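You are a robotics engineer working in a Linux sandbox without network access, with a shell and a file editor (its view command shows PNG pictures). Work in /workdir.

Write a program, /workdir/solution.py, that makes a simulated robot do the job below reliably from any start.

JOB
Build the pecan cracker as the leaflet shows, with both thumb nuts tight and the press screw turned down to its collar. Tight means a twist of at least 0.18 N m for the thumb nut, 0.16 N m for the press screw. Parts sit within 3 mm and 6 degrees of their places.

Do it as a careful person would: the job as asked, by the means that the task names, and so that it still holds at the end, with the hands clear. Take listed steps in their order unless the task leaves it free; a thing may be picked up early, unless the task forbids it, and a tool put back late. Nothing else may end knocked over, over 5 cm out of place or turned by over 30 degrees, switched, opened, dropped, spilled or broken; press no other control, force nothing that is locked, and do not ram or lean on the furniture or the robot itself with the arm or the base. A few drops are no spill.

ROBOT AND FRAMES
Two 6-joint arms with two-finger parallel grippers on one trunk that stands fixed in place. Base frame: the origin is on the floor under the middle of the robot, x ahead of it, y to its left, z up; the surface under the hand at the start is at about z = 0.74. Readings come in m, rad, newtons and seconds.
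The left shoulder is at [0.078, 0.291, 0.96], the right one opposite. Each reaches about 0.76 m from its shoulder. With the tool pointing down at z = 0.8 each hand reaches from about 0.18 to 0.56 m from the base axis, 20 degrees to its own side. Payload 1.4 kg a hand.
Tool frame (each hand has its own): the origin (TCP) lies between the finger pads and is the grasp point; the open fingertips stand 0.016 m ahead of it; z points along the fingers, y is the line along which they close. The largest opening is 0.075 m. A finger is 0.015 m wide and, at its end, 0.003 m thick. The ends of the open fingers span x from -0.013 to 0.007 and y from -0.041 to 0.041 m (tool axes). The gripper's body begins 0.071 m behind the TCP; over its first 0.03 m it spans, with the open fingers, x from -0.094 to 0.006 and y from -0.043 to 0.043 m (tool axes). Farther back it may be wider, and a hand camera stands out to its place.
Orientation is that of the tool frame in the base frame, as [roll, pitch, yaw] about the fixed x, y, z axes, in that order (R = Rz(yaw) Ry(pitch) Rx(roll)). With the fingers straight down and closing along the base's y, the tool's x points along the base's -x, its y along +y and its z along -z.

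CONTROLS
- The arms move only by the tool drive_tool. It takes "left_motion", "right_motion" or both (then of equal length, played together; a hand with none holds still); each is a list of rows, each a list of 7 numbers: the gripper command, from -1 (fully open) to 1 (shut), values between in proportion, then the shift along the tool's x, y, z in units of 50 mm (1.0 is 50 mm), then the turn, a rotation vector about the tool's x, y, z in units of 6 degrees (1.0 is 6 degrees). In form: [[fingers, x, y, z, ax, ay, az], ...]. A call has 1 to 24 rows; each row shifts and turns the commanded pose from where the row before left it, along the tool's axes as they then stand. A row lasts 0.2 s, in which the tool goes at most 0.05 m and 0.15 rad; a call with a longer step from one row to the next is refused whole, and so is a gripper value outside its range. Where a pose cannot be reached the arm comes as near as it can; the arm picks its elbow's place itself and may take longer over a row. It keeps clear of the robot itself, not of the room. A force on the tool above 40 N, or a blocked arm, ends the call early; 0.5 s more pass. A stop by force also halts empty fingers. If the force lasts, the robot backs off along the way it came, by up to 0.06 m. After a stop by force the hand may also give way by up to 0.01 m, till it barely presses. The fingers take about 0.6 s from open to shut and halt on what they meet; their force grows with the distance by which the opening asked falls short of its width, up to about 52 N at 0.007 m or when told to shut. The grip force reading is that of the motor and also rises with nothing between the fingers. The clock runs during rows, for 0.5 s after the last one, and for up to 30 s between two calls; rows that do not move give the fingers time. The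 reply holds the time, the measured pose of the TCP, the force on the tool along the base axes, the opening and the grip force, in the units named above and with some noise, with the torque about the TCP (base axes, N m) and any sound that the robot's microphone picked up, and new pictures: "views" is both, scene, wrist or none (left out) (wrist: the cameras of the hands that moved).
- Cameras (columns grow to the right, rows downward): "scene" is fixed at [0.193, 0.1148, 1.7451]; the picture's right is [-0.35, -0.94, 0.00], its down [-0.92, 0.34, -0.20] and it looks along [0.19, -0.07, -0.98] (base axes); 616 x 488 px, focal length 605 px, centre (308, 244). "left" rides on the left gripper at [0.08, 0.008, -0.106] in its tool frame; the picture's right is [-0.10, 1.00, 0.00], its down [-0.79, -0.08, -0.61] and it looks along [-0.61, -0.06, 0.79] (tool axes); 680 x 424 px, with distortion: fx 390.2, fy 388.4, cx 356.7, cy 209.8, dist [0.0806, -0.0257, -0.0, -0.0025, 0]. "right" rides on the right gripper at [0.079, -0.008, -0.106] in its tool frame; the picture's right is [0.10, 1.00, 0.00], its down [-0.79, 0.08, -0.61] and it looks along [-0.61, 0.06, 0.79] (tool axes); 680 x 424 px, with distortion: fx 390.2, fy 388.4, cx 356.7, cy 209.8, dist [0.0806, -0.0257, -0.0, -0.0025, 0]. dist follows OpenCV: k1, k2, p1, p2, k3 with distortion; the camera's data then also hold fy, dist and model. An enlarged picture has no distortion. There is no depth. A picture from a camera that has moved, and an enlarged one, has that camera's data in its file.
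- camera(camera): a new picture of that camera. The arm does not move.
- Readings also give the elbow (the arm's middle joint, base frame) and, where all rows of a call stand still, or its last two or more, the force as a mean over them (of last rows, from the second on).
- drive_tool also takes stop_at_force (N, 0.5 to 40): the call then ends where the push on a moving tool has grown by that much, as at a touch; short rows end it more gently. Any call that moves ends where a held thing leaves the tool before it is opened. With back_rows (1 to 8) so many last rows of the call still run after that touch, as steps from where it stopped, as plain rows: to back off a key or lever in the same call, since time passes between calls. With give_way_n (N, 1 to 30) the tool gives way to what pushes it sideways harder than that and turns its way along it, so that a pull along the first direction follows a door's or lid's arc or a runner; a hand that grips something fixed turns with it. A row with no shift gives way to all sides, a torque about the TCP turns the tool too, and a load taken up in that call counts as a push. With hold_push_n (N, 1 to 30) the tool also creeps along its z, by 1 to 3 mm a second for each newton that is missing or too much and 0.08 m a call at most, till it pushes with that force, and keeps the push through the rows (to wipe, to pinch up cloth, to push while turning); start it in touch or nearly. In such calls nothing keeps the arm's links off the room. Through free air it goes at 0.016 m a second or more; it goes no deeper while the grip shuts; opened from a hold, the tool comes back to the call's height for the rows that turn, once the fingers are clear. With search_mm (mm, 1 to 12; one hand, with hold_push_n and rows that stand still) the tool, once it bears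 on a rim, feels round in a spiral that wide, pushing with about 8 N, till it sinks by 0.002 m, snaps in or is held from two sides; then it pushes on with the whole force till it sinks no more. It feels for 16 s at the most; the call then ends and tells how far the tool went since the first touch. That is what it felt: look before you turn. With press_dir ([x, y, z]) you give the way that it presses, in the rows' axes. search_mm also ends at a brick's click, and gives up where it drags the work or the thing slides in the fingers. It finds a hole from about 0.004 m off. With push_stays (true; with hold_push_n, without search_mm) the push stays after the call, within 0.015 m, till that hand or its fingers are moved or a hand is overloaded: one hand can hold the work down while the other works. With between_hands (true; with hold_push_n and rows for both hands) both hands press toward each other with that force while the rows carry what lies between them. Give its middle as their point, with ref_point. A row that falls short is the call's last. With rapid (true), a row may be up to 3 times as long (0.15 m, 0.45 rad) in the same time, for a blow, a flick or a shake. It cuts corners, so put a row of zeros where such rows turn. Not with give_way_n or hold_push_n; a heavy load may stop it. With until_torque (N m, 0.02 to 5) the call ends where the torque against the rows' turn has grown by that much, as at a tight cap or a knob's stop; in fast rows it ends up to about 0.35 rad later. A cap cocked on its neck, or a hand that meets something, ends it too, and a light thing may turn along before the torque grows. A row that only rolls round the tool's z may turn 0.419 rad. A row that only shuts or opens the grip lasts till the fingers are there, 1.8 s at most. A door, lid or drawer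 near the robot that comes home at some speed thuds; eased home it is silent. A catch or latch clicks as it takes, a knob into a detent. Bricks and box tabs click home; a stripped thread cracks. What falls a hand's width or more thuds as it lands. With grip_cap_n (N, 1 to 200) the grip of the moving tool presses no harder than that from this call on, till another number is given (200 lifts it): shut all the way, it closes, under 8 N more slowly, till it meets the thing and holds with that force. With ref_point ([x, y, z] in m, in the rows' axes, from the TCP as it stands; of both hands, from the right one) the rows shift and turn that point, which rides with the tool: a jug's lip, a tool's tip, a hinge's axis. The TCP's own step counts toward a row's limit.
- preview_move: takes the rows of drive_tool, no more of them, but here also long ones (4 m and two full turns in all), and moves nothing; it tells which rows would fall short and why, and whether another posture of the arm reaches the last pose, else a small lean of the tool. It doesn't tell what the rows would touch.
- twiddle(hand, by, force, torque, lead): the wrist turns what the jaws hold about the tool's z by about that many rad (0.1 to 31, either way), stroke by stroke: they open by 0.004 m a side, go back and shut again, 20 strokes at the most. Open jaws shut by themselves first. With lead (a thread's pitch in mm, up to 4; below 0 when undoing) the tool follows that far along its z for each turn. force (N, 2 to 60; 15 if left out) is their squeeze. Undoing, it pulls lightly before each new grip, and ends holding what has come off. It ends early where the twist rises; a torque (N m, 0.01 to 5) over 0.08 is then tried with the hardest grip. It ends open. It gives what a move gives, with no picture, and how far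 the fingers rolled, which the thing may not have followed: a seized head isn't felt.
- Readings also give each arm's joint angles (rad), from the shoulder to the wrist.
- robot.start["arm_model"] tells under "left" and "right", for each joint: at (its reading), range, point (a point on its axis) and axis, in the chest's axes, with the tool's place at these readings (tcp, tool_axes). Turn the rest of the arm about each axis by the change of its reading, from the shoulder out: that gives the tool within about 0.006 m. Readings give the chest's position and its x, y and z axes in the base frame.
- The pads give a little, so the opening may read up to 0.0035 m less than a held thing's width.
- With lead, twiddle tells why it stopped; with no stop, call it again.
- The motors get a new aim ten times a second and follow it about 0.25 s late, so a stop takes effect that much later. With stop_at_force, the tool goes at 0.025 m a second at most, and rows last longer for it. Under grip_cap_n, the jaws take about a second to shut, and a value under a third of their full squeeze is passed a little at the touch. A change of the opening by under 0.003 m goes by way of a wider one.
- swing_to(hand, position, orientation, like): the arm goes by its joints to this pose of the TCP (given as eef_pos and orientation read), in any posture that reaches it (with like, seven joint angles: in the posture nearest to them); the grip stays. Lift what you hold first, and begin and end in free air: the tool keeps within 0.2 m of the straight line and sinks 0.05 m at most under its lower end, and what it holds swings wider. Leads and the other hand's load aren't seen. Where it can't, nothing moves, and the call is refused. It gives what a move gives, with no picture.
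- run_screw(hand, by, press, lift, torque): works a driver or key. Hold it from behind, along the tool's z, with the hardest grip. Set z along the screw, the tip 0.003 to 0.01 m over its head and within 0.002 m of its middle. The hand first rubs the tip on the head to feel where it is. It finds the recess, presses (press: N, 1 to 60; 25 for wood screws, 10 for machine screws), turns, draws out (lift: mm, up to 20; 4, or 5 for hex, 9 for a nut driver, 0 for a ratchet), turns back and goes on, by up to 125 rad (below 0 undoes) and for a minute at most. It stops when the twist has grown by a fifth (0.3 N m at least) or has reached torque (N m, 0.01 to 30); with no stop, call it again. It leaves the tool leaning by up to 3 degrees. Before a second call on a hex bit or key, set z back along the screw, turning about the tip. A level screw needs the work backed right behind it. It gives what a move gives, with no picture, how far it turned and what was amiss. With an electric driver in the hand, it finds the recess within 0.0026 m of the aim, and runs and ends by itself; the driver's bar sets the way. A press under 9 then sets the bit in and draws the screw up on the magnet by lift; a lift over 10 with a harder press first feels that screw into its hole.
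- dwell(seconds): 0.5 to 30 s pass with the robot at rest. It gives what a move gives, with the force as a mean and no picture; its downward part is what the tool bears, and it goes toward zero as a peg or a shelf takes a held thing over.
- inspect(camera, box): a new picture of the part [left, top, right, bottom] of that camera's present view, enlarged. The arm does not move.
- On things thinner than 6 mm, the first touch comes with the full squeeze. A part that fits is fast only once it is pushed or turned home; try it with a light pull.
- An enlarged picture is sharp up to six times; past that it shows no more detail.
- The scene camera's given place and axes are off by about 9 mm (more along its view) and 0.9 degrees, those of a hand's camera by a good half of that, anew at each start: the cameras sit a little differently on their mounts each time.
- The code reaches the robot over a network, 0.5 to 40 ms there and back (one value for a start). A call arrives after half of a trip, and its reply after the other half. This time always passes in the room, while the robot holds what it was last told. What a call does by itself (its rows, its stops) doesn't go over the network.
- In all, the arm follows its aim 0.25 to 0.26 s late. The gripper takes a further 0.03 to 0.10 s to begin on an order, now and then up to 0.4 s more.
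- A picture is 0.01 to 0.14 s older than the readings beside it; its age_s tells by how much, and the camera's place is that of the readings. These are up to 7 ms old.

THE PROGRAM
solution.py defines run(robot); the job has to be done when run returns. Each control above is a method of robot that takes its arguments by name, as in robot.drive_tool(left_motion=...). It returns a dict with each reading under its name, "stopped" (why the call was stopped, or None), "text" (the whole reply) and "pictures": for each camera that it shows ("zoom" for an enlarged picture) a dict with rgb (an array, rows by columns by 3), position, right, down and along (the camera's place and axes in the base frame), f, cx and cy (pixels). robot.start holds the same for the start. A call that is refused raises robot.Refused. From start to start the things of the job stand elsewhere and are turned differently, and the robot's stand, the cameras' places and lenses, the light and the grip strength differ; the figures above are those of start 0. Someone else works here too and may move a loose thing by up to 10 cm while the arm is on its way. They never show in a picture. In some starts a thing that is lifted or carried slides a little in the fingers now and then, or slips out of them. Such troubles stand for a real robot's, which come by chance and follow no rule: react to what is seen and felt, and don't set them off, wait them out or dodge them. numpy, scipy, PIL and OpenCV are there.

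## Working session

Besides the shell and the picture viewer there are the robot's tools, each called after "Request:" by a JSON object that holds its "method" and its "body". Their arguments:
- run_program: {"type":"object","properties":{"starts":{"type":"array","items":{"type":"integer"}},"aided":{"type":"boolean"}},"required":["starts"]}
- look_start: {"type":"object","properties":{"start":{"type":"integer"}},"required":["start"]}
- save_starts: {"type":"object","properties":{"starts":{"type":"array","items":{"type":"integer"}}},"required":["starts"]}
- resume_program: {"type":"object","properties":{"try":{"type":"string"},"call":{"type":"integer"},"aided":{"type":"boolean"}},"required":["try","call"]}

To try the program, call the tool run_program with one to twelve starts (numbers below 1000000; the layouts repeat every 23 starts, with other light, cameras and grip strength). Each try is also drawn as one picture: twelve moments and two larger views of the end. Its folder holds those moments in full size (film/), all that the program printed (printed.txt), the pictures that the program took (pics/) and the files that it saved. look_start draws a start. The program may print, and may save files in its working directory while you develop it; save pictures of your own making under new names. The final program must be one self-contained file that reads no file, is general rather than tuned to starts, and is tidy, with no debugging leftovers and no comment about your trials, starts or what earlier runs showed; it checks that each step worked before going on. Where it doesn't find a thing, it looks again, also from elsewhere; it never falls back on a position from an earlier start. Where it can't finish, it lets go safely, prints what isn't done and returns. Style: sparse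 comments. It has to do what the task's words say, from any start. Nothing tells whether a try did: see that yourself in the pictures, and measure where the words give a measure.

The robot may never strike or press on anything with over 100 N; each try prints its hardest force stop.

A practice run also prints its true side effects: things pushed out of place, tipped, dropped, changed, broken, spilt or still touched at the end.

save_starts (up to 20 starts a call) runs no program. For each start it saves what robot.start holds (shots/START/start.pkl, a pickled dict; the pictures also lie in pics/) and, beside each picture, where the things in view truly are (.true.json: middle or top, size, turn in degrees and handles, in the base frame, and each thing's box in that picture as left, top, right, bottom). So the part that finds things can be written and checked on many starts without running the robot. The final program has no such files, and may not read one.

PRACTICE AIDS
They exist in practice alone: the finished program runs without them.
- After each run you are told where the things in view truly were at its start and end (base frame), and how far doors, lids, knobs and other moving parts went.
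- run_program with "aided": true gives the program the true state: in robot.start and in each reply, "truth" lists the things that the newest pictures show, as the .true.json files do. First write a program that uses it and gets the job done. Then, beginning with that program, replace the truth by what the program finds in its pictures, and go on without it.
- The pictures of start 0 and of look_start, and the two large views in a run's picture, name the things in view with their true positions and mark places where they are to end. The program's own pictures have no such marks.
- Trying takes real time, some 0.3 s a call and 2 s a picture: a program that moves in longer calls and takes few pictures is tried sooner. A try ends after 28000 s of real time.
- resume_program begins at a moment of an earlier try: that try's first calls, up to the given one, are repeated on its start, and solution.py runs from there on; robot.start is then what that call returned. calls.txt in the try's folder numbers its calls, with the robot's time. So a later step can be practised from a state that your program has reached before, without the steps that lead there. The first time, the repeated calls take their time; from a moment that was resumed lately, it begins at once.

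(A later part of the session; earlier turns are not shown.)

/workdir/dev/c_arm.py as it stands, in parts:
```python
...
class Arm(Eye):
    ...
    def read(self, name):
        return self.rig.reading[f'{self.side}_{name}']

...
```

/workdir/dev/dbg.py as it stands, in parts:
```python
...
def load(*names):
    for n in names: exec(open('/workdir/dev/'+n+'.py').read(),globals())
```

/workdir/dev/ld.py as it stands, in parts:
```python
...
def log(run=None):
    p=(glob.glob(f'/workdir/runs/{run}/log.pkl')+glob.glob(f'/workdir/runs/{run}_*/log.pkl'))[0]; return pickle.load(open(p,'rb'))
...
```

```bash
cd /workdir/dev; cat x_dev.py; cat ld.py ex.py t34.py mont.py; ls ../runs | tail -12; nproc
```

```text
# ---- development helpers
import pickle, time, copy, glob, traceback, functools
np.set_printoptions(precision=2, suppress=True, linewidth=250)
LOG, EXAM, OFFSET, DEPTH, TRUTH, JOB = [], [], [0], [0], {}, [None]
TR = open('trace.txt', 'w')
def ncall(): return len(LOG) + OFFSET[0]
def note(*a): print(f'{ncall():4d}' + ' ' * DEPTH[0], *a, file=TR, flush=True)
def mm(v):
    v = np.asarray(v); return np.r_[v[:3] * 1e3, np.degrees(v[3:])]
def lag(arm):
    q = arm.chain.ik(arm.aim); return np.degrees(q - arm.q) if q is not None else None
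_call = Rig.call
def _logged(self, name, **kw):
    reply = _call(self, name, **kw)
    LOG.append(dict(name=name, kw=kw, r={k: v for k, v in self.reading.items() if k not in ('pictures', 'arm_model')}, x=self.belief.x.copy(),
                    arms={s: dict(q=a.q.copy(), aim=a.aim.copy(), cam=a.camera(), pose=a.pose(), hold=a.hold) for s, a in self.arms.items()}))
    if reply.get('stopped'): note('STOPPED', name, reply['stopped'])
    elif name != 'preview_move' and 'out of reach' in reply['text']: note('REACH', name, [l for l in reply['text'].split('\n') if 'out of reach' in l])
    snd = [l for l in reply['text'].split('\n') if 'sound' in l or 'heard' in l]
    if snd: note('SOUND', snd)
    return reply
Rig.call = _logged
_vinit = View.__init__
def _vi(self, p): _vinit(self, p); self.call = ncall()
View.__init__ = _vi
def nearest(job, p, z=False):
    ts = [t for t in job.rig.reading.get('truth', []) if 'centre' in t and 'pecan' != t['name']]
    return min(ts, key=lambda t: norm((np.array(t['centre']) - p)[:3 if z else 2]), default=None)
def versus(job, shape, T):
    c = apply(T, shape.height / 2 * UP); t = nearest(job, c, True)
    return '' if t is None else f"| {t['name']} err {(c - t['centre']) * 1e3} tilt {t['tilt']} yaw {np.degrees(wrap(yaw_of(T) - rad(t['yaw'] + 30 * (shape is Screw)), getattr(shape, 'period', 0) or 1e-9)):.1f}"
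def show(a):
    if isinstance(a, Eye): return a.side
    if isinstance(a, type): return a.__name__
    if isinstance(a, Thing): return f'{a.shape.__name__}{a.pose[:3, 3] * 1e3}'
    if isinstance(a, Grip): return f'Grip({a.cost:.1f} {a.arm.side} p{np.degrees(a.pitch):.0f} take{np.degrees(a.take):.0f} put{np.degrees(a.put):.0f} sw{np.degrees(a.sweep):.0f})'
    if isinstance(a, np.ndarray) and a.shape == (4, 4): return f'T{np.round(a[:3, 3] * 1e3)}'
    if isinstance(a, (list, tuple)): return ','.join(show(x) for x in a)
    if isinstance(a, (float, np.floating)): return f'{a:.3f}'
    if isinstance(a, (bool, np.bool_, int, type(None))): return str(a)
    return '.'
def wrapm(cls, name, before=True, after=None):
    f = getattr(cls, name)
    def g(self, *a, **k):
        if before: note(name, *map(show, a))
        DEPTH[0] += 1
        try: r = f(self, *a, **k)
        except Trouble as e:
            if not getattr(e, 'told', 0): note('TROUBLE', e); e.told = 1
            raise
        finally: DEPTH[0] -= 1
        if after: after(self, r, *a, **k)
        return r
    setattr(cls, name, g)
FITS = []
_match = match
def match(view, shape, M, *a, **k):
    fit = _match(view, shape, M, *a, **k); FITS.append((view, shape, fit)); return fit
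REF = []
_refine = refine
def refine(zoom, rough, spread):
    r = _refine(zoom, rough, spread); REF.append((zoom, rough, r)); return r
def _exam(job, r, eye, view, shapes, guesses, spans, spread):
    guess = guesses[0]
    if REF:
        z, rough, (shape, fit) = REF.pop(); T = eye.camera() @ fit.M
        note('exam', eye.side, ' '.join(f'{s.__name__}:{f.score:.2f}/{f.seen}' for s, f in rough + [(shape, fit)]), 'OK' if r else 'NO', T[:3, 3] * 1e3, 'd', mm(gap(T, guess)), versus(job, shape, T))
        EXAM.append(dict(view=view.call, zoom=z.call, side=eye.side, shapes=[s.__name__ for s in shapes], shape=shape.__name__, cam=eye.camera(), guess=guess, guesses=guesses, spans=spans, spread=spread, M=fit.M, score=fit.score,
                     blockers=[(s.__name__ if isinstance(s, type) else eye.width, p) for s, p in view.blockers], truth=nearest(job, apply(T, shape.height / 2 * UP), True), ok=bool(r)))
    else: note('exam', eye.side, shapes[0].__name__, 'nothing', f'{max(f.merit() for v, s, f in FITS):.2f}', guess[:3, 3] * 1e3)
    FITS.clear()
wrapm(Scout, 'examine', False, _exam)
def _sight(job, r, eye, view=None):
    f = FITS[-1][2]; FITS.clear(); b = job.belief
    note('sight', eye.side, f'{f.score:.2f}/{f.seen}', r, f"s{getattr(b, 'surprise', 0):.1f}", mm(untwist(inv(f.prior) @ f.M)), versus(job, Base, b.base()) if DEPTH[0] < 3 or not r else '')
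wrapm(Scout, 'sight', False, _sight)
for n in ('survey', 'calibrate', 'overlook'): wrapm(Scout, n)
for n in ('fetch', 'relay', 'pick', 'put_down', 'set_aside', 'insert', 'start_thread', 'tighten', 'mount', 'recover', 'confirm', 'let_go', 'check_seat'): wrapm(Job, n)
wrapm(Job, 'inspect', False, lambda j, r, arm, part: note('inspect', 'model', part.pose[:3, 3] * 1e3, 'seen', None if r is None else mm(untwist(r))))
wrapm(Job, 'pull_tight', False, lambda j, r, arm, tool, start: note('pull', r, [e['r'][arm.side + '_torque'][2] for e in itertools.takewhile(lambda e: 'grip_cap_n' not in e['kw'], LOG[::-1])][::-1]))
for n in ('carrying', 'turning'): wrapm(Planner, n, False, lambda p, r, *a: note('plan', show(r)))
def state(arm):
    job = JOB[0]; T = arm.pose() @ (arm.hold if arm.holds else np.eye(4))
    return f"{mm(untwist(inv(job.belief.base()) @ T))[:5 if arm.holds else 3]} h{np.degrees(heading_of(arm.pose())):.0f} lag {lag(arm)} F {arm.read('contact_force')} T {arm.read('torque')} w {arm.width * 1e3:.1f}/{arm.read('gripper_force')}"
wrapm(Arm, 'settle', False, lambda a, r, goal, point=(0, 0, 0), *x, **k: note('settle', f'{r:.1f}', mm(gap(a.pose() @ shift(*point), goal @ shift(*point)))))
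wrapm(Arm, 'learn_fingers', False, lambda a, r, v: note('fingers', r, len(v), f'{a.belief.surprise:.1f}', mm(a.belief.part(a.side, 0)), np.degrees(a.belief.part(a.side, 1))))
for n in ('sink', 'feel_way_in'): wrapm(Arm, n, False, lambda a, r, *x, n=n, **k: note(n, state(a)))
def _traced(a, r, poses, press=0, **k):
    if press or k or (a.holds and a.pose()[2, 3] < .88 and norm(a.pose()[:2, 3] - a.belief.base()[:2, 3]) < .08): note('trace', len(poses), r, state(a))
wrapm(Arm, 'trace', False, _traced)
wrapm(Arm, 'fingers', False, lambda a, r, w, f=200: w or note('shut', f, a.width, a.read('gripper_force')))

class _P(pickle.Pickler):
    def persistent_id(self, o):
        if isinstance(o, type) and globals().get(o.__name__) is o and o.__module__ == Job.__module__: return o.__name__
        if o is JOB[0].rig.robot: return 'robot'
        if isinstance(o, dict) and 'rgb' in o: return 'none'
def keep(job):
    _P(open(f'state_{ncall()}.pkl', 'wb')).dump(job); note('KEPT', ncall())
def restore(robot, run, call):
    class U(pickle.Unpickler):
        def persistent_load(self, i): return robot if i == 'robot' else None if i == 'none' else globals()[i]
    OFFSET[0] = call
    return U(open(glob.glob(f'/workdir/runs/{run}*/state_{call}.pkl')[0], 'rb')).load()
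for n in ('fetch', 'insert', 'tighten'):
    def k(self, *a, f=getattr(Job, n)):
        keep(self); return f(self, *a)
    setattr(Job, n, k)
_build = Job.build
def _b(self):
    JOB[0] = self; t = time.process_time()
    try: _build(self)
    except Exception: note(traceback.format_exc()); raise
    finally:
        note('END', self.rig.reading['clock'], 'cpu', time.process_time() - t); pickle.dump(dict(log=LOG, exam=EXAM), open('log.pkl', 'wb'))
Job.build = _b
for n in ('a_math','b_view','c_arm','d_plan','e_job','dbg'): exec(open('/workdir/dev/'+n+'.py').read())
from plot import *
def mm(v):
    v = np.asarray(v); return np.r_[v[:3] * 1e3, np.degrees(v[3:])]
def log(run=None):
    p=(glob.glob(f'/workdir/runs/{run}/log.pkl')+glob.glob(f'/workdir/runs/{run}_*/log.pkl'))[0]; return pickle.load(open(p,'rb'))
START=pickle.load(open('/workdir/shots/0/start.pkl','rb'))
CH={s:Chain(START['arm_model'][s],shift(0,0,.96)) for s in ('left','right')}
np.set_printoptions(precision=2, suppress=True, linewidth=200)
exec(open('/workdir/dev/ld.py').read())
import json,sys
def picture(run,call):
    d=glob.glob(f'/workdir/runs/{run}')+glob.glob(f'/workdir/runs/{run}_*'); d=d[0]
    cs=[int(l.split()[0]) for l in open(d+'/calls.txt') if l.split()[-1] in('camera','inspect')]
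    fs=sorted((p for p in glob.glob(d+'/pics/*.png') if '/000_' not in p),key=lambda p:int(p.split('/')[-1].split('_')[0])); f=fs[cs.index(call)-len(cs)]
    j=json.load(open(f[:-4]+'.json')); j['rgb']=cv2.imread(f)[...,::-1]; return j
def load_exam(run,e):
    vs=[View(picture(run,e[k])) for k in('view','zoom')]
    for v in vs: v.blockers=[(globals()[s] if isinstance(s,str) else Fingers(s),p) for s,p in e['blockers']]
    return vs
def show(run,calls,out='/tmp/m.png',sc=1):
    E=log(run)['exam']; ims=[]
    for c in calls:
        e=[e for e in E if e['zoom']==c][0]; v,z=load_exam(run,e); 
        f=Fit(z,e['M'],[(globals()[e['shape']],np.eye(4))],[1e-6]*6,(3,)); ims.append(overlay(z,f))
    h=min(i.shape[0] for i in ims); cv2.imwrite(out,cv2.resize(np.hstack([i[:h] for i in ims]),None,fx=sc,fy=sc))
if __name__=='__main__' and len(sys.argv)>2: show(sys.argv[1],[int(a) for a in sys.argv[2:]])
exec(open('/workdir/dev/ld.py').read())
import sys
L=log(sys.argv[1])['log']; side=sys.argv[2]; name=sys.argv[3]
for i in range(int(sys.argv[4])-1,int(sys.argv[5])):
    e=L[i]; a=e['arms'][side]; r=e['r']; T=a['pose']
    t=[(t['centre'],t['tilt']) for t in r.get('truth',[]) if t['name']==name]
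    print(i+1,e['name'],len(e['kw'].get(side+'_motion',[])),r['clock'],T[:3,3]*1e3,'h%.0f'%np.degrees(heading_of(T)),'tilt%.0f'%np.degrees(np.arccos(-T[2,2])),r[side+'_gripper_width'],r[side+'_contact_force'],t,r.get('stopped'))
import sys
from PIL import Image, ImageDraw
out=sys.argv[1]; cols=int(sys.argv[2]); sc=float(sys.argv[3]); fs=sys.argv[4:]
ims=[Image.open(f).convert('RGB') for f in fs]
w=int(max(i.width for i in ims)*sc); h=int(max(i.height for i in ims)*sc)
rows=(len(ims)+cols-1)//cols
M=Image.new('RGB',(w*cols,h*rows))
for k,(i,f) in enumerate(zip(ims,fs)):
    i=i.resize((int(i.width*sc),int(i.height*sc)),Image.LANCZOS) if sc!=1 else i
    ImageDraw.Draw(i).text((3,3),f.split('/')[-1],fill=(0,255,255))
    M.paste(i,(k%cols*w,k//cols*h))
M.save(out)
020_start8
021_start3
022_start0
023_start0
024_start0
024_start2
024_start3
024_start7
025_start0
025_start3
025_start6
025_start7
2
```

View /workdir/start0/pics/000_scene.png

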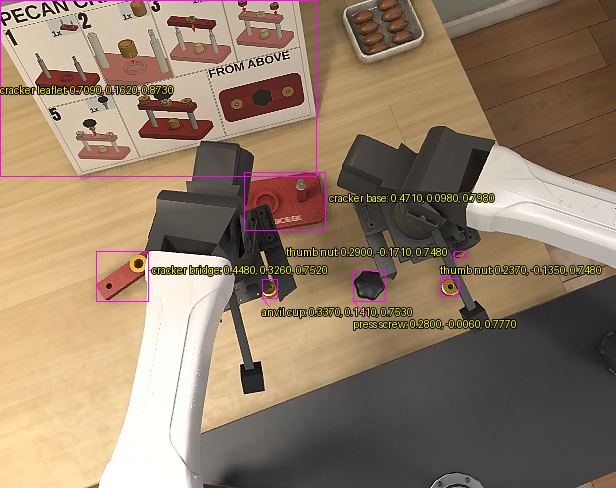

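```bash
cd /workdir/runs; for s in 0 7; do echo == $s; grep -E "pull|TROUBLE|STOPPED|SOUND|END|mount" 025_start$s/trace.txt | cut -c1-170; done; cat 025_start0/printed.txt; ls 025_start0
```

```text
== 0
   2 mount Cup 0
  66    TROUBLE the anvil cup is not where it was
  69 mount Cup 0
 123 mount Bridge 0
 168 mount Nut -0.060
 264    STOPPED drive_tool stopped in row 5 (left hand): the torque grew by the amount asked; the commanded pose is now the measured one
 277   pull False [0.1, 0.11, 0.09, 0.09, 0.07]
 341    STOPPED drive_tool stopped in row 8 (left hand): the torque grew by the amount asked; the commanded pose is now the measured one
 354   pull True [0.16, 0.27, 0.35, 0.39, 0.44]
 359 mount Nut 0.060
 456    STOPPED drive_tool stopped in row 5 (left hand): the torque grew by the amount asked; the commanded pose is now the measured one
 468   pull False [0.09, 0.13, 0.07, 0.08, 0.09]
 521   pull True [0.32, 0.39, 0.42]
 526 mount Screw 0
 679   pull True [0.29, 0.5]
 686 END 1307.6 cpu 124.501817946
== 7
   2 mount Cup 0
 102 mount Bridge 0
 144    STOPPED drive_tool stopped in row 4 (left hand): it sank and bears again, or is held from two sides; the commanded pose is now the measured one
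 153 mount Nut -0.060
 300    STOPPED drive_tool stopped in row 7 (left hand): the torque grew by the amount asked; the commanded pose is now the measured one
 309   pull True [0.26, 0.47]
 314 mount Nut 0.060
 405    STOPPED drive_tool stopped in row 5 (left hand): the torque grew by the amount asked; the commanded pose is now the measured one
 417   pull False [0.09, 0.1, 0.1, 0.09, 0.09]
 485   pull True [0.19, 0.32, 0.49]
 490 mount Screw 0
 647   pull True [0.32, 0.34, 0.35, 0.51]
 654 END 1270.2 cpu 110.836476317
Setback: the anvil cup is not where it was
calls.txt
film
film.png
log.pkl
pics
printed.txt
solution.py
state_123.pkl
state_139.pkl
state_168.pkl
state_185.pkl
state_210.pkl
state_359.pkl
state_378.pkl
state_405.pkl
state_526.pkl
state_546.pkl
state_55.pkl
state_569.pkl
state_69.pkl
state_93.pkl
trace.txt
```

```bash
cd /workdir/runs; sed -n 1,140p 025_start3/trace.txt | cut -c1-220
```

```text
   2 mount Cup 0
   5  survey scene
   7   exam scene Base:0.96/288 Base:0.93/290 OK [364.45 -11.27 739.49] d [ 0.95 -0.69 -0.51 -0.03  0.31  0.03] | cracker base err [-11.24  -0.24  -0.01] tilt 0 yaw -0.8
   8   sight scene 0.96/288 True s0.1 [ 4.64  0.51 -4.03  0.07  0.08 -0.1 ] | cracker base err [-11.15  -1.85   0.44] tilt 0 yaw -0.9
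   9   exam scene Bridge:0.92/227 Bridge:0.97/227 OK [433.73 165.94 740.11] d [ 2.72 -1.19  0.11 -0.09  0.08  0.3 ] | cracker bridge err [-9.26 -2.04  0.11] tilt 0 yaw -0.5
  10   exam scene Cup:0.60/120 Nut:0.86/209 Nut:0.76/206 OK [ 514.53 -191.91  737.93] d [ 2.79 -3.79 -2.07 -0.02  0.02 20.67] | thumb nut err [-11.47  -4.91  -1.57] tilt 0 yaw 0.7
  11   exam scene Cup:0.71/120 Nut:0.85/212 Nut:0.76/211 OK [192.65 -56.78 739.03] d [-0.47 -1.46 -0.97 -0.02  0.04 -0.46] | thumb nut err [-12.34  -0.77  -0.47] tilt 0 yaw 1.5
  12   exam scene Cup:0.63/120 Nut:0.45/218 Cup:0.86/120 OK [190.23  82.94 736.36] d [-0.9  -0.52 -3.64 -0.11  0.06  0.  ] | anvil cup err [-10.75  -0.04  -3.64] tilt 0 yaw 0.0
  13   exam scene Screw:0.97/116 Screw:0.46/117 NO [ 204.2  -194.81  742.13] d [ 0.87 -0.78  2.13 -0.   -0.06 28.96] | press screw err [-12.84  -0.81   2.63] tilt 0 yaw -1.0
  14   exam scene Screw:0.47/70 Screw:0.20/71 NO [298.3  520.09 740.18] d [-2.38  5.79  0.18 -0.02 -0.01 -4.2 ] | cracker bridge err [-144.71  352.1    25.68] tilt 0 yaw -15.2
  14  calibrate right
  17   sight right 0.95/282 True s1.3 [-0.39  1.87  1.21  1.49 -0.06  2.38] | cracker base err [-7.23 -3.79  0.29] tilt 0 yaw -0.7
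  19   sight right 0.95/299 True s2.4 [ 0.78  0.4  -0.47 -0.24  0.11 -0.14] | cracker base err [-3.36  0.19  0.37] tilt 0 yaw -0.4
  21   sight right 0.91/312 True s6.0 [ 0.87 -0.99 -0.37 -0.58 -0.3   0.36] | cracker base err [-1.81  0.38  0.53] tilt 0 yaw -0.3
  23   sight right 0.96/280 True s1.8 [-0.85 -0.57  0.   -0.08 -0.05  0.06] | cracker base err [-1.69 -0.35  0.31] tilt 0 yaw -0.2
  23   survey right .
  24    exam right Cup:0.42/120 Nut:0.84/206 Nut:0.87/208 OK [ 523.73 -187.2   740.63] d [ 0.57 -0.64  0.82 -0.16 -0.16  6.55] | thumb nut err [-2.29 -0.18  1.13] tilt 0 yaw 1.5
  26   sight right 0.86/285 True s4.3 [ 0.57 -2.16 -0.9  -0.1  -0.18  0.01] | cracker base err [-2.45 -0.35  0.08] tilt 0 yaw -0.3
  26   survey right .
  27    exam right Bridge:0.94/224 Bridge:0.98/224 OK [441.54 169.27 736.96] d [ 3.65  9.11 -2.61 -0.11 -0.11 -1.34] | cracker bridge err [-1.49  1.3  -3.04] tilt 0 yaw -0.4
  28    exam right Cup:0.88/120 Nut:0.56/207 Cup:0.98/120 OK [196.88  85.8  736.63] d [ 0.16  0.83 -2.94 -0.14 -0.11  0.  ] | anvil cup err [-4.15  2.83 -3.37] tilt 0 yaw -0.0
  30   sight right 0.88/307 True s2.1 [-0.31 -1.13  0.15 -0.08  0.19  0.03] | cracker base err [-2.12 -0.78  0.1 ] tilt 0 yaw -0.3
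  30   survey right .
  31    exam right Cup:0.62/120 Nut:0.92/206 Nut:0.81/206 OK [201.86 -55.3  738.88] d [-2.16  1.61 -0.72  0.02 -0.09 14.77] | thumb nut err [-3.15  0.69 -0.62] tilt 0 yaw 1.8
  33   sight right 0.88/285 True s2.4 [-1.05  0.82  0.33  0.1   0.13  0.04] | cracker base err [-2.43 -0.75 -0.08] tilt 0 yaw -0.4
  33   survey right .
  35   sight right 0.92/303 True s4.3 [ 0.24 -0.01  0.72  0.02  0.19 -0.14] | cracker base err [-2.01 -1.15 -0.03] tilt 0 yaw -0.2
  35   survey right .
  35   fingers True 8 1.4 [1.57 6.41 2.64 0.23 0.02 0.27] [-0.26 -0.1   0.5   0.65  0.29  1.25]
  35  calibrate left
  39   sight left 0.90/299 True s4.7 [ 5.25 -0.18 -8.41 -0.42  1.6   2.19] | cracker base err [ 0.8  -3.22  0.31] tilt 0 yaw -0.6
  41   sight left 0.92/319 True s2.1 [-0.29 -0.61 -0.46 -0.43 -0.01 -0.04] | cracker base err [ 2.14 -4.18  0.38] tilt 0 yaw -0.7
  43   sight left 0.95/301 True s2.3 [-0.28  0.46  0.3   0.06  0.27 -0.1 ] | cracker base err [ 2.07 -3.98  0.41] tilt 0 yaw -0.7
  45   sight left 0.96/279 True s1.7 [-0.38 -0.09 -0.53  0.03  0.18  0.04] | cracker base err [ 2.65 -4.17  0.4 ] tilt 0 yaw -0.9
  45   survey left .
  46    exam left Screw:0.99/158 Screw:0.94/158 OK [ 219.11 -190.46  744.19] d [ 6.71 10.    4.29 -0.07  0.05 29.33] | press screw err [2.13 3.6  4.69] tilt 0 yaw -0.7
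  48   sight left 0.85/286 True s3.9 [ 0.99  1.28  0.53 -0.15 -0.4  -0.12] | cracker base err [ 2.75 -4.11  0.52] tilt 0 yaw -0.9
  48   survey left .
  48    exam left Cup nothing 0.04 [469.8  256.27 740.02]
  50   sight left 0.93/287 True s0.8 [-0.16 -0.62 -0.18  0.01  0.16  0.01] | cracker base err [ 3.11 -4.34  0.52] tilt 0 yaw -1.0
  50   survey left .
  50    exam left Cup nothing 0.05 [476.81 362.15 740.02]
  52   sight left 0.92/319 True s1.6 [-0.39 -0.27 -0.21  0.08  0.17 -0.01] | cracker base err [ 3.5  -4.54  0.55] tilt 0 yaw -1.1
  52   survey left .
  54   sight left 0.93/291 True s1.2 [-1.04  0.02 -0.99  0.03  0.11 -0.02] | cracker base err [ 3.63 -4.77  0.42] tilt 0 yaw -1.1
  54   survey left .
  54   fingers True 8 0.7 [ -2.56   0.   -10.99   0.31   0.01  -0.04] [ 0.67 -0.23  0.05 -1.78 -0.08 -2.45]
  54  KEPT 54
  54  fetch Cup T[380. -16. 758.]
  54   confirm right Cup[196.88  85.8  736.63] 0.358
  54    overlook right . 0.358 Cup[196.88  85.8  736.63]
  61    exam right Cup:0.82/120 Nut:0.57/208 Cup:1.00/120 OK [204.77  86.38 740.24] d [ 7.89  0.58  3.61  0.04  0.14 -0.  ] | anvil cup err [3.8  3.37 0.24] tilt 0 yaw -0.0
  61    survey right .
  64   plan Grip(8.9 right p-8 take20 put32 sw0)
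  64   pick Cup[204.77  86.38 740.24] Grip(8.9 right p-8 take20 put32 sw0)
  65    overlook right . 0.340 Cup[204.77  86.38 740.24]
  69    exam right Cup:0.93/120 Cup:0.97/120 OK [204.6   83.94 739.07] d [-0.17 -2.44 -1.17  0.01  0.33  0.  ] | anvil cup err [ 3.67  0.93 -0.93] tilt 0 yaw -0.0
  71    settle 0.8 [-0.52 -1.27 -3.04 -0.25 -0.04  0.03]
  74    settle 1.3 [ 0.32  0.09  0.88  0.02 -0.25  0.33]
  75    shut 200 0.0265 53.2
  76  KEPT 76
  76  insert Grip(8.9 right p-8 take20 put32 sw0) 0
  76   overlook right . 0.553
  80   sight right 0.92/269 True s2.7 [-0.41  0.32  0.63  0.03  0.08 -0.11] | cracker base err [ 3.69 -4.74  0.52] tilt 0 yaw -1.1
  82   exam right Cup:0.99/86 Cup:0.99/86 OK [364.42 -30.53 880.33] d [-0.85  0.03  1.72  0.12  0.32  0.03] | anvil cup err [ 4.13 -3.34 -1.75] tilt 7 yaw 0.0
  84   trace 9 True [ 0.51  1.49 42.83  0.43 -0.59] h32 lag [-0.08  1.83 -2.43  0.81  0.43  0.58] F [-8.4, -7.8, -0.9] T [0.02, 0.06, 0.04] w 26.5/53.0
  85   sight right 0.92/246 True s10.1 [-0.19 -1.81 -0.77 -0.43 -0.11 -0.02] | anvil cup err [ 2.06 -5.55  0.68] tilt 1 yaw -10.0
  86   trace 3 True [-0.15 -2.34 28.06 -0.21  0.01] h32 lag [-0.44  1.58 -0.48  0.3  -0.81 -0.64] F [-3.4, -2.3, 1.5] T [-0.08, -0.02, -0.03] w 26.5/53.4
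  88   exam right Cup:0.97/87 Cup:0.98/86 OK [378.19 -16.99 768.23] d [ 0.03 -0.05 -0.   -0.1  -0.05  0.  ] | anvil cup err [ 3.2  -2.92 -0.77] tilt 0 yaw -0.0
  89   sight right 0.84/228 True s10.1 [-1.23 -0.52  0.14 -0.13  0.09  0.1 ] | cracker base err [ 4.15 -4.59  0.71] tilt 0 yaw -1.0
  93   settle 1.9 [-0.23 -0.05 -1.64  0.14 -0.27  0.08]
  94   sight right 0.88/239 True s3.2 [-0.42 -0.18  0.35 -0.09 -0.   -0.03] | cracker base err [ 4.29 -4.51  0.69] tilt 0 yaw -1.0
  99   settle 1.8 [-0.07 -0.03 -1.19  0.36 -0.49  0.59]
 100   sight right 0.86/243 True s3.7 [-0.53 -0.48 -0.28 -0.13 -0.01  0.05] | cracker base err [ 4.37 -4.46  0.72] tilt 0 yaw -1.0
 101   settle 1.8 [-1.01 -0.57 -0.99  0.17 -0.38 -0.08]
 102   sink [-0.2  -1.07 20.52  0.22 -0.27] h32 lag [ 0.01  1.51 -0.2   0.46 -0.03  0.09] F [1.3, 0.2, 1.2] T [0.0, 0.04, 0.0] w 26.5/52.4
 103   trace 3 True [-0.97  0.3  15.03  0.11 -0.19] h32 lag [-0.48  2.02  0.37 -0.98 -0.04 -0.84] F [-1.3, 1.4, 5.1] T [-0.08, 0.07, -0.05] w 26.5/52.9
 103   let_go right Cup
 106  check_seat right Cup[ 0.  0. 18.]
 106   overlook right . 0.553 Cup[ 0.  0. 18.]
 110    sight right 0.88/227 True s7.8 [-1.14  0.66 -0.74  0.04  0.03  0.05] 
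 111    exam right Cup:0.73/120 Cup:0.95/99 OK [380.99 -15.36 755.15] d [ 0.56  0.2  -3.08 -0.68  0.28  0.  ] | anvil cup err [ 5.05 -3.21 -2.85] tilt 0 yaw 0.0
 111   inspect model [ 0.  0. 18.] seen [ 0.21  0.55 14.92 -0.66 -0.34  0.  ]
 111   TROUBLE the anvil cup is not on its seat
 111 recover left True
 111 recover right True
 113 mount Cup 0
 113  KEPT 113
 113  fetch Cup T[380. -16. 758.]
 113   confirm right Cup[380.99 -15.36 755.15] 2.297
 113    overlook right . 2.297 Cup[380.99 -15.36 755.15]
 117    exam right Cup:0.42/98 Nut:0.23/209 Nut:0.40/65 NO [400.28 -14.04 755.63] d [19.3   1.33  0.48 -0.    0.01 14.38] | anvil cup err [24.29 -2.04 -6.87] tilt 0 yaw 4.4
 117    survey right .
 119   survey scene
 121    exam scene Screw:0.38/76 Screw:0.18/78 NO [308.4  515.87 740.63] d [-2.86  7.1   0.4  -0.01 -0.   44.93] | cracker bridge err [-134.61  347.87   26.13] tilt 0 yaw -26.1
 122   survey left
 124   survey left
 126   survey left
 128   survey left
 129    exam left Cup nothing 0.00 [262.42 446.31 740.24]
 130   survey left
 132   survey left
 134   survey left
 136   survey left
 139   survey right
 141    exam right Cup:0.39/120 Nut:0.95/207 Nut:0.86/209 OK [ 526.41 -199.22  738.72] d [ 1.86  0.74 -1.52 -0.07  0.   20.91] | thumb nut err [  0.41 -12.21  -0.78] tilt 0 yaw 0.9
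 142   survey right
 144    exam right Cup:0.40/120 Nut:0.88/207 Nut:0.93/207 OK [205.56 -63.12 738.88] d [ 1.68  9.12 -1.36 -0.01 -0.01 14.37] | thumb nut err [ 0.56 -7.12 -0.62] tilt 0 yaw 1.4
 145   survey right
 147   survey right
 148    exam right Bridge nothing 0.19 [437.13 -75.54 740.24]
 149   survey right
 151    exam right Screw:0.34/149 Screw:0.21/146 NO [ 652.1  -228.95  740.88] d [-13.45  -1.74   0.64  -0.04  -0.    11.62] | whole pecan err [-15.9    0.08  23.38] tilt 91 yaw -14.4
 152   survey right
 154   survey right
 156   survey right
 157   TROUBLE the anvil cup was not found
 157 recover left True
 157 recover right True
 159 mount Cup 0
 159  KEPT 159
 159  fetch Cup T[380. -16. 758.]
 160   survey scene
 162    exam scene Screw:0.39/72 Screw:0.16/77 NO [312.76 514.38 740.5 ] d [-2.02  5.46  0.27 -0.01 -0.02 -1.74] | berry sprig err [-175.25 -141.61   -8.  ] tilt 0 yaw -1.7
 163   survey left
 165    exam left Screw:0.29/152 Screw:0.06/143 NO [ 469.63 -268.47  738.46] d [-11.88  25.55  -1.78  -0.01   0.01  48.17] | oak block err [ 64.63 -28.46  15.96] tilt 0 yaw -11.8
 166   survey left
 168   survey left
 169    exam left Cup nothing 0.00 [303.26 338.82 740.24]
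 170   survey left
 171    exam left Cup nothing 0.00 [307.02 308.01 740.24]
 171    exam left Cup nothing 0.00 [301.36 366.58 740.24]
 172   survey left
 174    exam left Screw:0.52/77 Screw:0.17/96 NO [ 145.79 -411.22  739.72] d [-14.39 -22.11  -0.52  -0.02  -0.03  31.23] | press screw err [ -71.24 -217.21    0.22] tilt 0 yaw 1.2
 175   survey left
 177   survey left
 179   survey left
 182   survey right
 184   survey right
 186   survey right
```

```bash
cd /workdir/runs; grep -n -E "STOPPED|SOUND|TROUBLE" 024_start*/trace.txt 025_start6/trace.txt | grep -v "torque grew\|not found" | cut -c1-250; cd ../dev; python3 t34.py 025_start6 left 'anvil cup' 72 88 | cut -c1-200; python3 - <<'E'
exec(open('/workdir/dev/ld.py').read())
L=log('025_start6')['log']
print(L[83]['r']['text'])
E
```

```text
024_start0/trace.txt:118: 148    TROUBLE the thumb nut is not where it was
024_start0/trace.txt:132: 165    TROUBLE the thumb nut is not where it was
024_start0/trace.txt:147: 186      TROUBLE the left arm did not get there: out of reach
024_start0/trace.txt:160: 202    TROUBLE the thumb nut is not where it was
024_start2/trace.txt:94: 125   TROUBLE the bridge sits badly in the hand
024_start2/trace.txt:110: 144    STOPPED drive_tool stopped in row 4 (left hand): it sank and bears again, or is held from two sides; the commanded pose is now the measured one
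024_start2/trace.txt:644:1418   TROUBLE the press screw does not slide home
024_start2/trace.txt:820:1839  TROUBLE the press screw binds before it is down
024_start2/trace.txt:843:1867  TROUBLE the press screw binds before it is down
024_start2/trace.txt:866:1897  TROUBLE the press screw binds before it is down
024_start3/trace.txt:58:  72    TROUBLE the anvil cup is not between the fingers
024_start3/trace.txt:103: 130   TROUBLE no grip on the anvil cup leads to its place
024_start3/trace.txt:197: 273    STOPPED drive_tool stopped in row 4 (left hand): it sank and bears again, or is held from two sides; the commanded pose is now the measured one
024_start3/trace.txt:497:1004   TROUBLE the thumb nut does not come tight
024_start3/trace.txt:776:1662    TROUBLE the press screw is not between the fingers
024_start7/trace.txt:85: 107   TROUBLE the anvil cup is not seen in its place
024_start7/trace.txt:105: 132     STOPPED drive_tool stopped in row 8 (left hand): the held thing left the tool; the commanded pose is now the measured one
024_start7/trace.txt:106: 133     TROUBLE the left arm did not get there: stopped in row 8 (left hand): the held thing left the tool; the commanded pose is now the measured one
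024_start7/trace.txt:138: 184    STOPPED drive_tool stopped in row 4 (left hand): it sank and bears again, or is held from two sides; the commanded pose is now the measured one
024_start7/trace.txt:667:1383    TROUBLE the press screw is not where it was
024_start7/trace.txt:683:1406    TROUBLE the press screw is not where it was
024_start7/trace.txt:709:1448   TROUBLE the base is not seen
024_start7/trace.txt:718:1458   TROUBLE the base is not seen
025_start6/trace.txt:64:  84    STOPPED drive_tool stopped in row 11 (left hand): the held thing left the tool; the commanded pose is now the measured one
025_start6/trace.txt:65:  85    TROUBLE the left arm was stopped in row 11 (left hand): the held thing left the tool; the commanded pose is now the measured one
72 drive_tool 6 125.4 [351.53  20.59 771.97] h-64 tilt21 0.0459 [-1.0, 2.5, 1.6] [([0.357, 0.019, 0.753], 0)] None
73 drive_tool 6 127.1 [353.33  18.27 772.63] h-64 tilt22 0.0459 [2.2, -1.2, 0.1] [([0.357, 0.019, 0.753], 0)] None
74 drive_tool 6 128.9 [352.22  19.31 772.42] h-64 tilt21 0.0459 [0.4, 0.5, -1.7] [([0.357, 0.019, 0.753], 0)] None
75 drive_tool 4 130.4 [352.27  19.29 772.42] h-64 tilt21 0.0269 [0.1, -0.9, 0.3] [([0.357, 0.019, 0.753], 0)] None
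76 drive_tool 8 132.5 [350.32  21.27 800.66] h-64 tilt21 0.0269 [0.0, -0.1, -4.9] [([0.355, 0.021, 0.781], 1)] None
77 drive_tool 12 135.5 [349.    22.48 915.62] h-64 tilt20 0.0269 [-0.4, 0.9, -3.9] [([0.355, 0.021, 0.896], 1)] None
78 drive_tool 12 138.5 [465.68 107.57 913.22] h-36 tilt9 0.0269 [-9.2, 4.6, -3.4] [([0.468, 0.108, 0.895], 12)] None
79 drive_tool 3 139.6 [465.67 106.96 913.  ] h-36 tilt10 0.0269 [8.1, -3.3, 0.4] [([0.468, 0.107, 0.895], 11)] None
80 camera 0 139.6 [465.67 106.96 913.  ] h-36 tilt10 0.0269 [8.1, -3.3, 0.4] [([0.468, 0.107, 0.895], 11)] None
81 camera 0 139.6 [465.98 107.44 912.49] h-36 tilt9 0.0269 [8.1, -3.3, 0.4] [([0.468, 0.107, 0.895], 11)] None
82 inspect 0 139.6 [465.98 107.44 912.49] h-36 tilt9 0.0269 [8.1, -3.3, 0.4] [([0.468, 0.107, 0.895], 11)] None
83 drive_tool 8 142.3 [488.33  90.3  913.01] h-36 tilt20 0.0269 [8.5, -4.1, 0.5] [([0.494, 0.089, 0.895], 1)] None
84 drive_tool 11 145.8 [487.44  90.68 813.93] h-36 tilt20 0.0 [0.6, 0.0, 0.2] [([0.495, 0.088, 0.775], 28)] stopped in row 11 (left hand): the held thing left the tool; the commanded pose is now the m
85 swing_to 0 146.5 [487.54  90.53 814.11] h-36 tilt20 0.0 [1.2, -0.4, -1.2] [([0.495, 0.088, 0.775], 28)] None
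86 swing_to 0 147.3 [487.72  90.72 814.21] h-36 tilt20 0.0 [0.6, 0.2, -0.1] [([0.495, 0.088, 0.775], 28)] None
87 drive_tool 2 148.4 [487.64  90.63 814.21] h-36 tilt20 0.0399 [1.2, -0.2, 0.3] [([0.495, 0.088, 0.775], 28)] None
88 drive_tool 10 150.9 [488.74  90.46 906.76] h-36 tilt21 0.0399 [0.1, -0.5, -3.2] [([0.495, 0.088, 0.775], 28)] None
clock: 145.8
left_eef_pos: [0.4898, 0.0906, 0.8134]
left_orientation: [-3.089, 0.363, 2.555]
left_contact_force: [0.6, 0.0, 0.2]
left_torque: [0.0, 0.01, 0.04]
left_gripper_width: 0.0
left_gripper_force: 44.1
left_joint angles: [0.429, 0.768, 0.0, 1.435, 0.588, 1.464, -0.147]
left_elbow: [0.2469, 0.2154, 1.1508]
right_eef_pos: [0.2226, -0.4763, 0.9576]
right_orientation: [-3.111, 0.037, 2.37]
right_contact_force: [1.0, 0.7, 0.1]
right_torque: [0.01, -0.01, 0.0]
right_gripper_width: 0.0749
right_gripper_force: 0.1
right_joint angles: [-0.801, 0.014, 0.0, 1.895, 1.196, 1.6, -0.03]
right_elbow: [0.0759, -0.3195, 1.2258]
left joints allow a turn about the tool's z of: [1.92, -2.269]
chest position: [-0.0001, 0.0002, 0.96]
chest axes: [[1.0, 0.0, 0.0], [0.0, 1.0, 0.0], [0.0, 0.0, 1.0]]
stopped in row 11 (left hand): the held thing left the tool; the commanded pose is now the measured one
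```

```bash
cd /workdir/runs; ls 025_start6/pics | sed -n 60,90p | tr '\n' ' '; ls ../shots | tr '\n' ' '; ls /workdir; python3 -c "import mujoco" 2>&1 | tail -1
```

```text
059_zoom.png 062_right.json 062_right.png 064_right.json 064_right.png 067_right.json 067_right.png 075_left.json 075_left.png 076_zoom.json 076_zoom.png 084_left.json 084_left.png 085_zoom.json 085_zoom.png 087_left.json 087_left.png 088_zoom.json 088_zoom.png 099_left.json 099_left.png 100_left.json 100_left.png 101_zoom.json 101_zoom.png 112_scene.json 112_scene.png 113_zoom.json 113_zoom.png 115_left.json 115_left.png 0 1 10 11 2 3 4 5 6 7 8 9 dev
pics
runs
shots
solution.py
start0
```

```bash
cd /workdir/runs; ls 025_start6/film | tr '\n' ' '; sed -n 60,75p 025_start6/trace.txt | cut -c1-200; python3 ../dev/mont.py /tmp/m.png 2 1 025_start6/pics/099_left.png 025_start6/pics/112_scene.png; python3 - <<'E'
import json
print(json.dumps(json.load(open('/workdir/shots/0/pics/000_scene.true.json')))[:2500])
E
```

```text
00_0s.png 01_13s.png 02_49s.png 03_79s.png 04_108s.png 05_138s.png 06_178s.png 07_225s.png 08_274s.png 09_342s.png 10_448s.png 11_520s.png   76  insert Grip(6.2 left p21 take-64 put-36 sw0) 0
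  76   overlook left . -0.633
  80   sight left 0.85/293 True s1.8 [-0.46 -0.03  0.68 -0.06  0.01 -0.05] | cracker base err [-3.57  0.19  0.36] tilt 0 yaw -0.8
  82   exam left Cup:0.87/95 Cup:1.00/96 OK [464.3  108.19 880.86] d [ 1.18 -1.02  0.13 -0.4  -0.17  0.05] | anvil cup err [-1.59 -0.28 -1.4 ] tilt 11 yaw -0.0
  84    STOPPED drive_tool stopped in row 11 (left hand): the held thing left the tool; the commanded pose is now the measured one
  85    TROUBLE the left arm was stopped in row 11 (left hand): the held thing left the tool; the commanded pose is now the measured one
  85 recover left True
  88 recover right True
  88 mount Cup 0
  88  KEPT 88
  88  fetch Cup T[493.  86. 758.]
  90   survey scene
  92    exam scene Cup:0.74/120 Nut:0.59/213 Nut:0.46/210 NO [425.61 339.13 740.28] d [ 1.45  0.91  0.43 -0.01  0.01 15.23] | cracker bridge err [ 1.61  3.13 -3.22] tilt 0 yaw -6.8
  93   survey left
  95    exam left Bridge:0.31/194 Bridge:0.23/194 NO [549.83 145.18 738.46] d [19.66  0.89 -1.4   0.    0.02  0.02] | anvil cup err [ 54.84  57.18 -24.54] tilt 28 yaw -77.7
  95    exam left Cup nothing 0.04 [342.92 275.4  739.86]
{"time_s": 0.0, "things": [{"name": "cracker base", "centre": [0.471, 0.098, 0.798], "size": [0.19, 0.088, 0.117], "yaw": -101.0, "tilt": 0, "foot_top_z": [0.74, 0.857], "box": [244, 172, 325, 230]}, {"name": "anvil cup", "centre": [0.337, 0.141, 0.753], "size": [0.028, 0.028, 0.026], "yaw": 105.0, "tilt": 0, "foot_top_z": [0.74, 0.766], "box": [262, 279, 277, 298]}, {"name": "cracker bridge", "centre": [0.448, 0.326, 0.752], "size": [0.154, 0.03, 0.024], "yaw": 106.0, "tilt": 0, "foot_top_z": [0.74, 0.764], "box": [96, 251, 148, 301]}, {"name": "thumb nut", "centre": [0.237, -0.135, 0.748], "size": [0.028, 0.028, 0.017], "yaw": -167.0, "tilt":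 0, "foot_top_z": [0.74, 0.757], "box": [440, 278, 458, 296]}, {"name": "thumb nut", "centre": [0.29, -0.171, 0.748], "size": [0.028, 0.028, 0.017], "yaw": -50.0, "tilt": 0, "foot_top_z": [0.74, 0.757], "box": [454, 251, 466, 258]}, {"name": "press screw", "centre": [0.28, -0.006, 0.777], "size": [0.047, 0.047, 0.075], "yaw": 147.0, "tilt": 0, "foot_top_z": [0.74, 0.815], "box": [353, 270, 385, 301]}, {"name": "oak block", "centre": [0.405, -0.19, 0.76], "size": [0.07, 0.07, 0.04], "yaw": -90.0, "tilt": 0, "foot_top_z": [0.74, 0.78]}, {"name": "cracker leaflet", "centre": [0.709, 0.162, 0.873], "size": [0.42, 0.193, 0.265], "yaw": -96.0, "tilt": 0, "foot_top_z": [0.74, 1.005], "box": [0, 0, 316, 176]}]}
```

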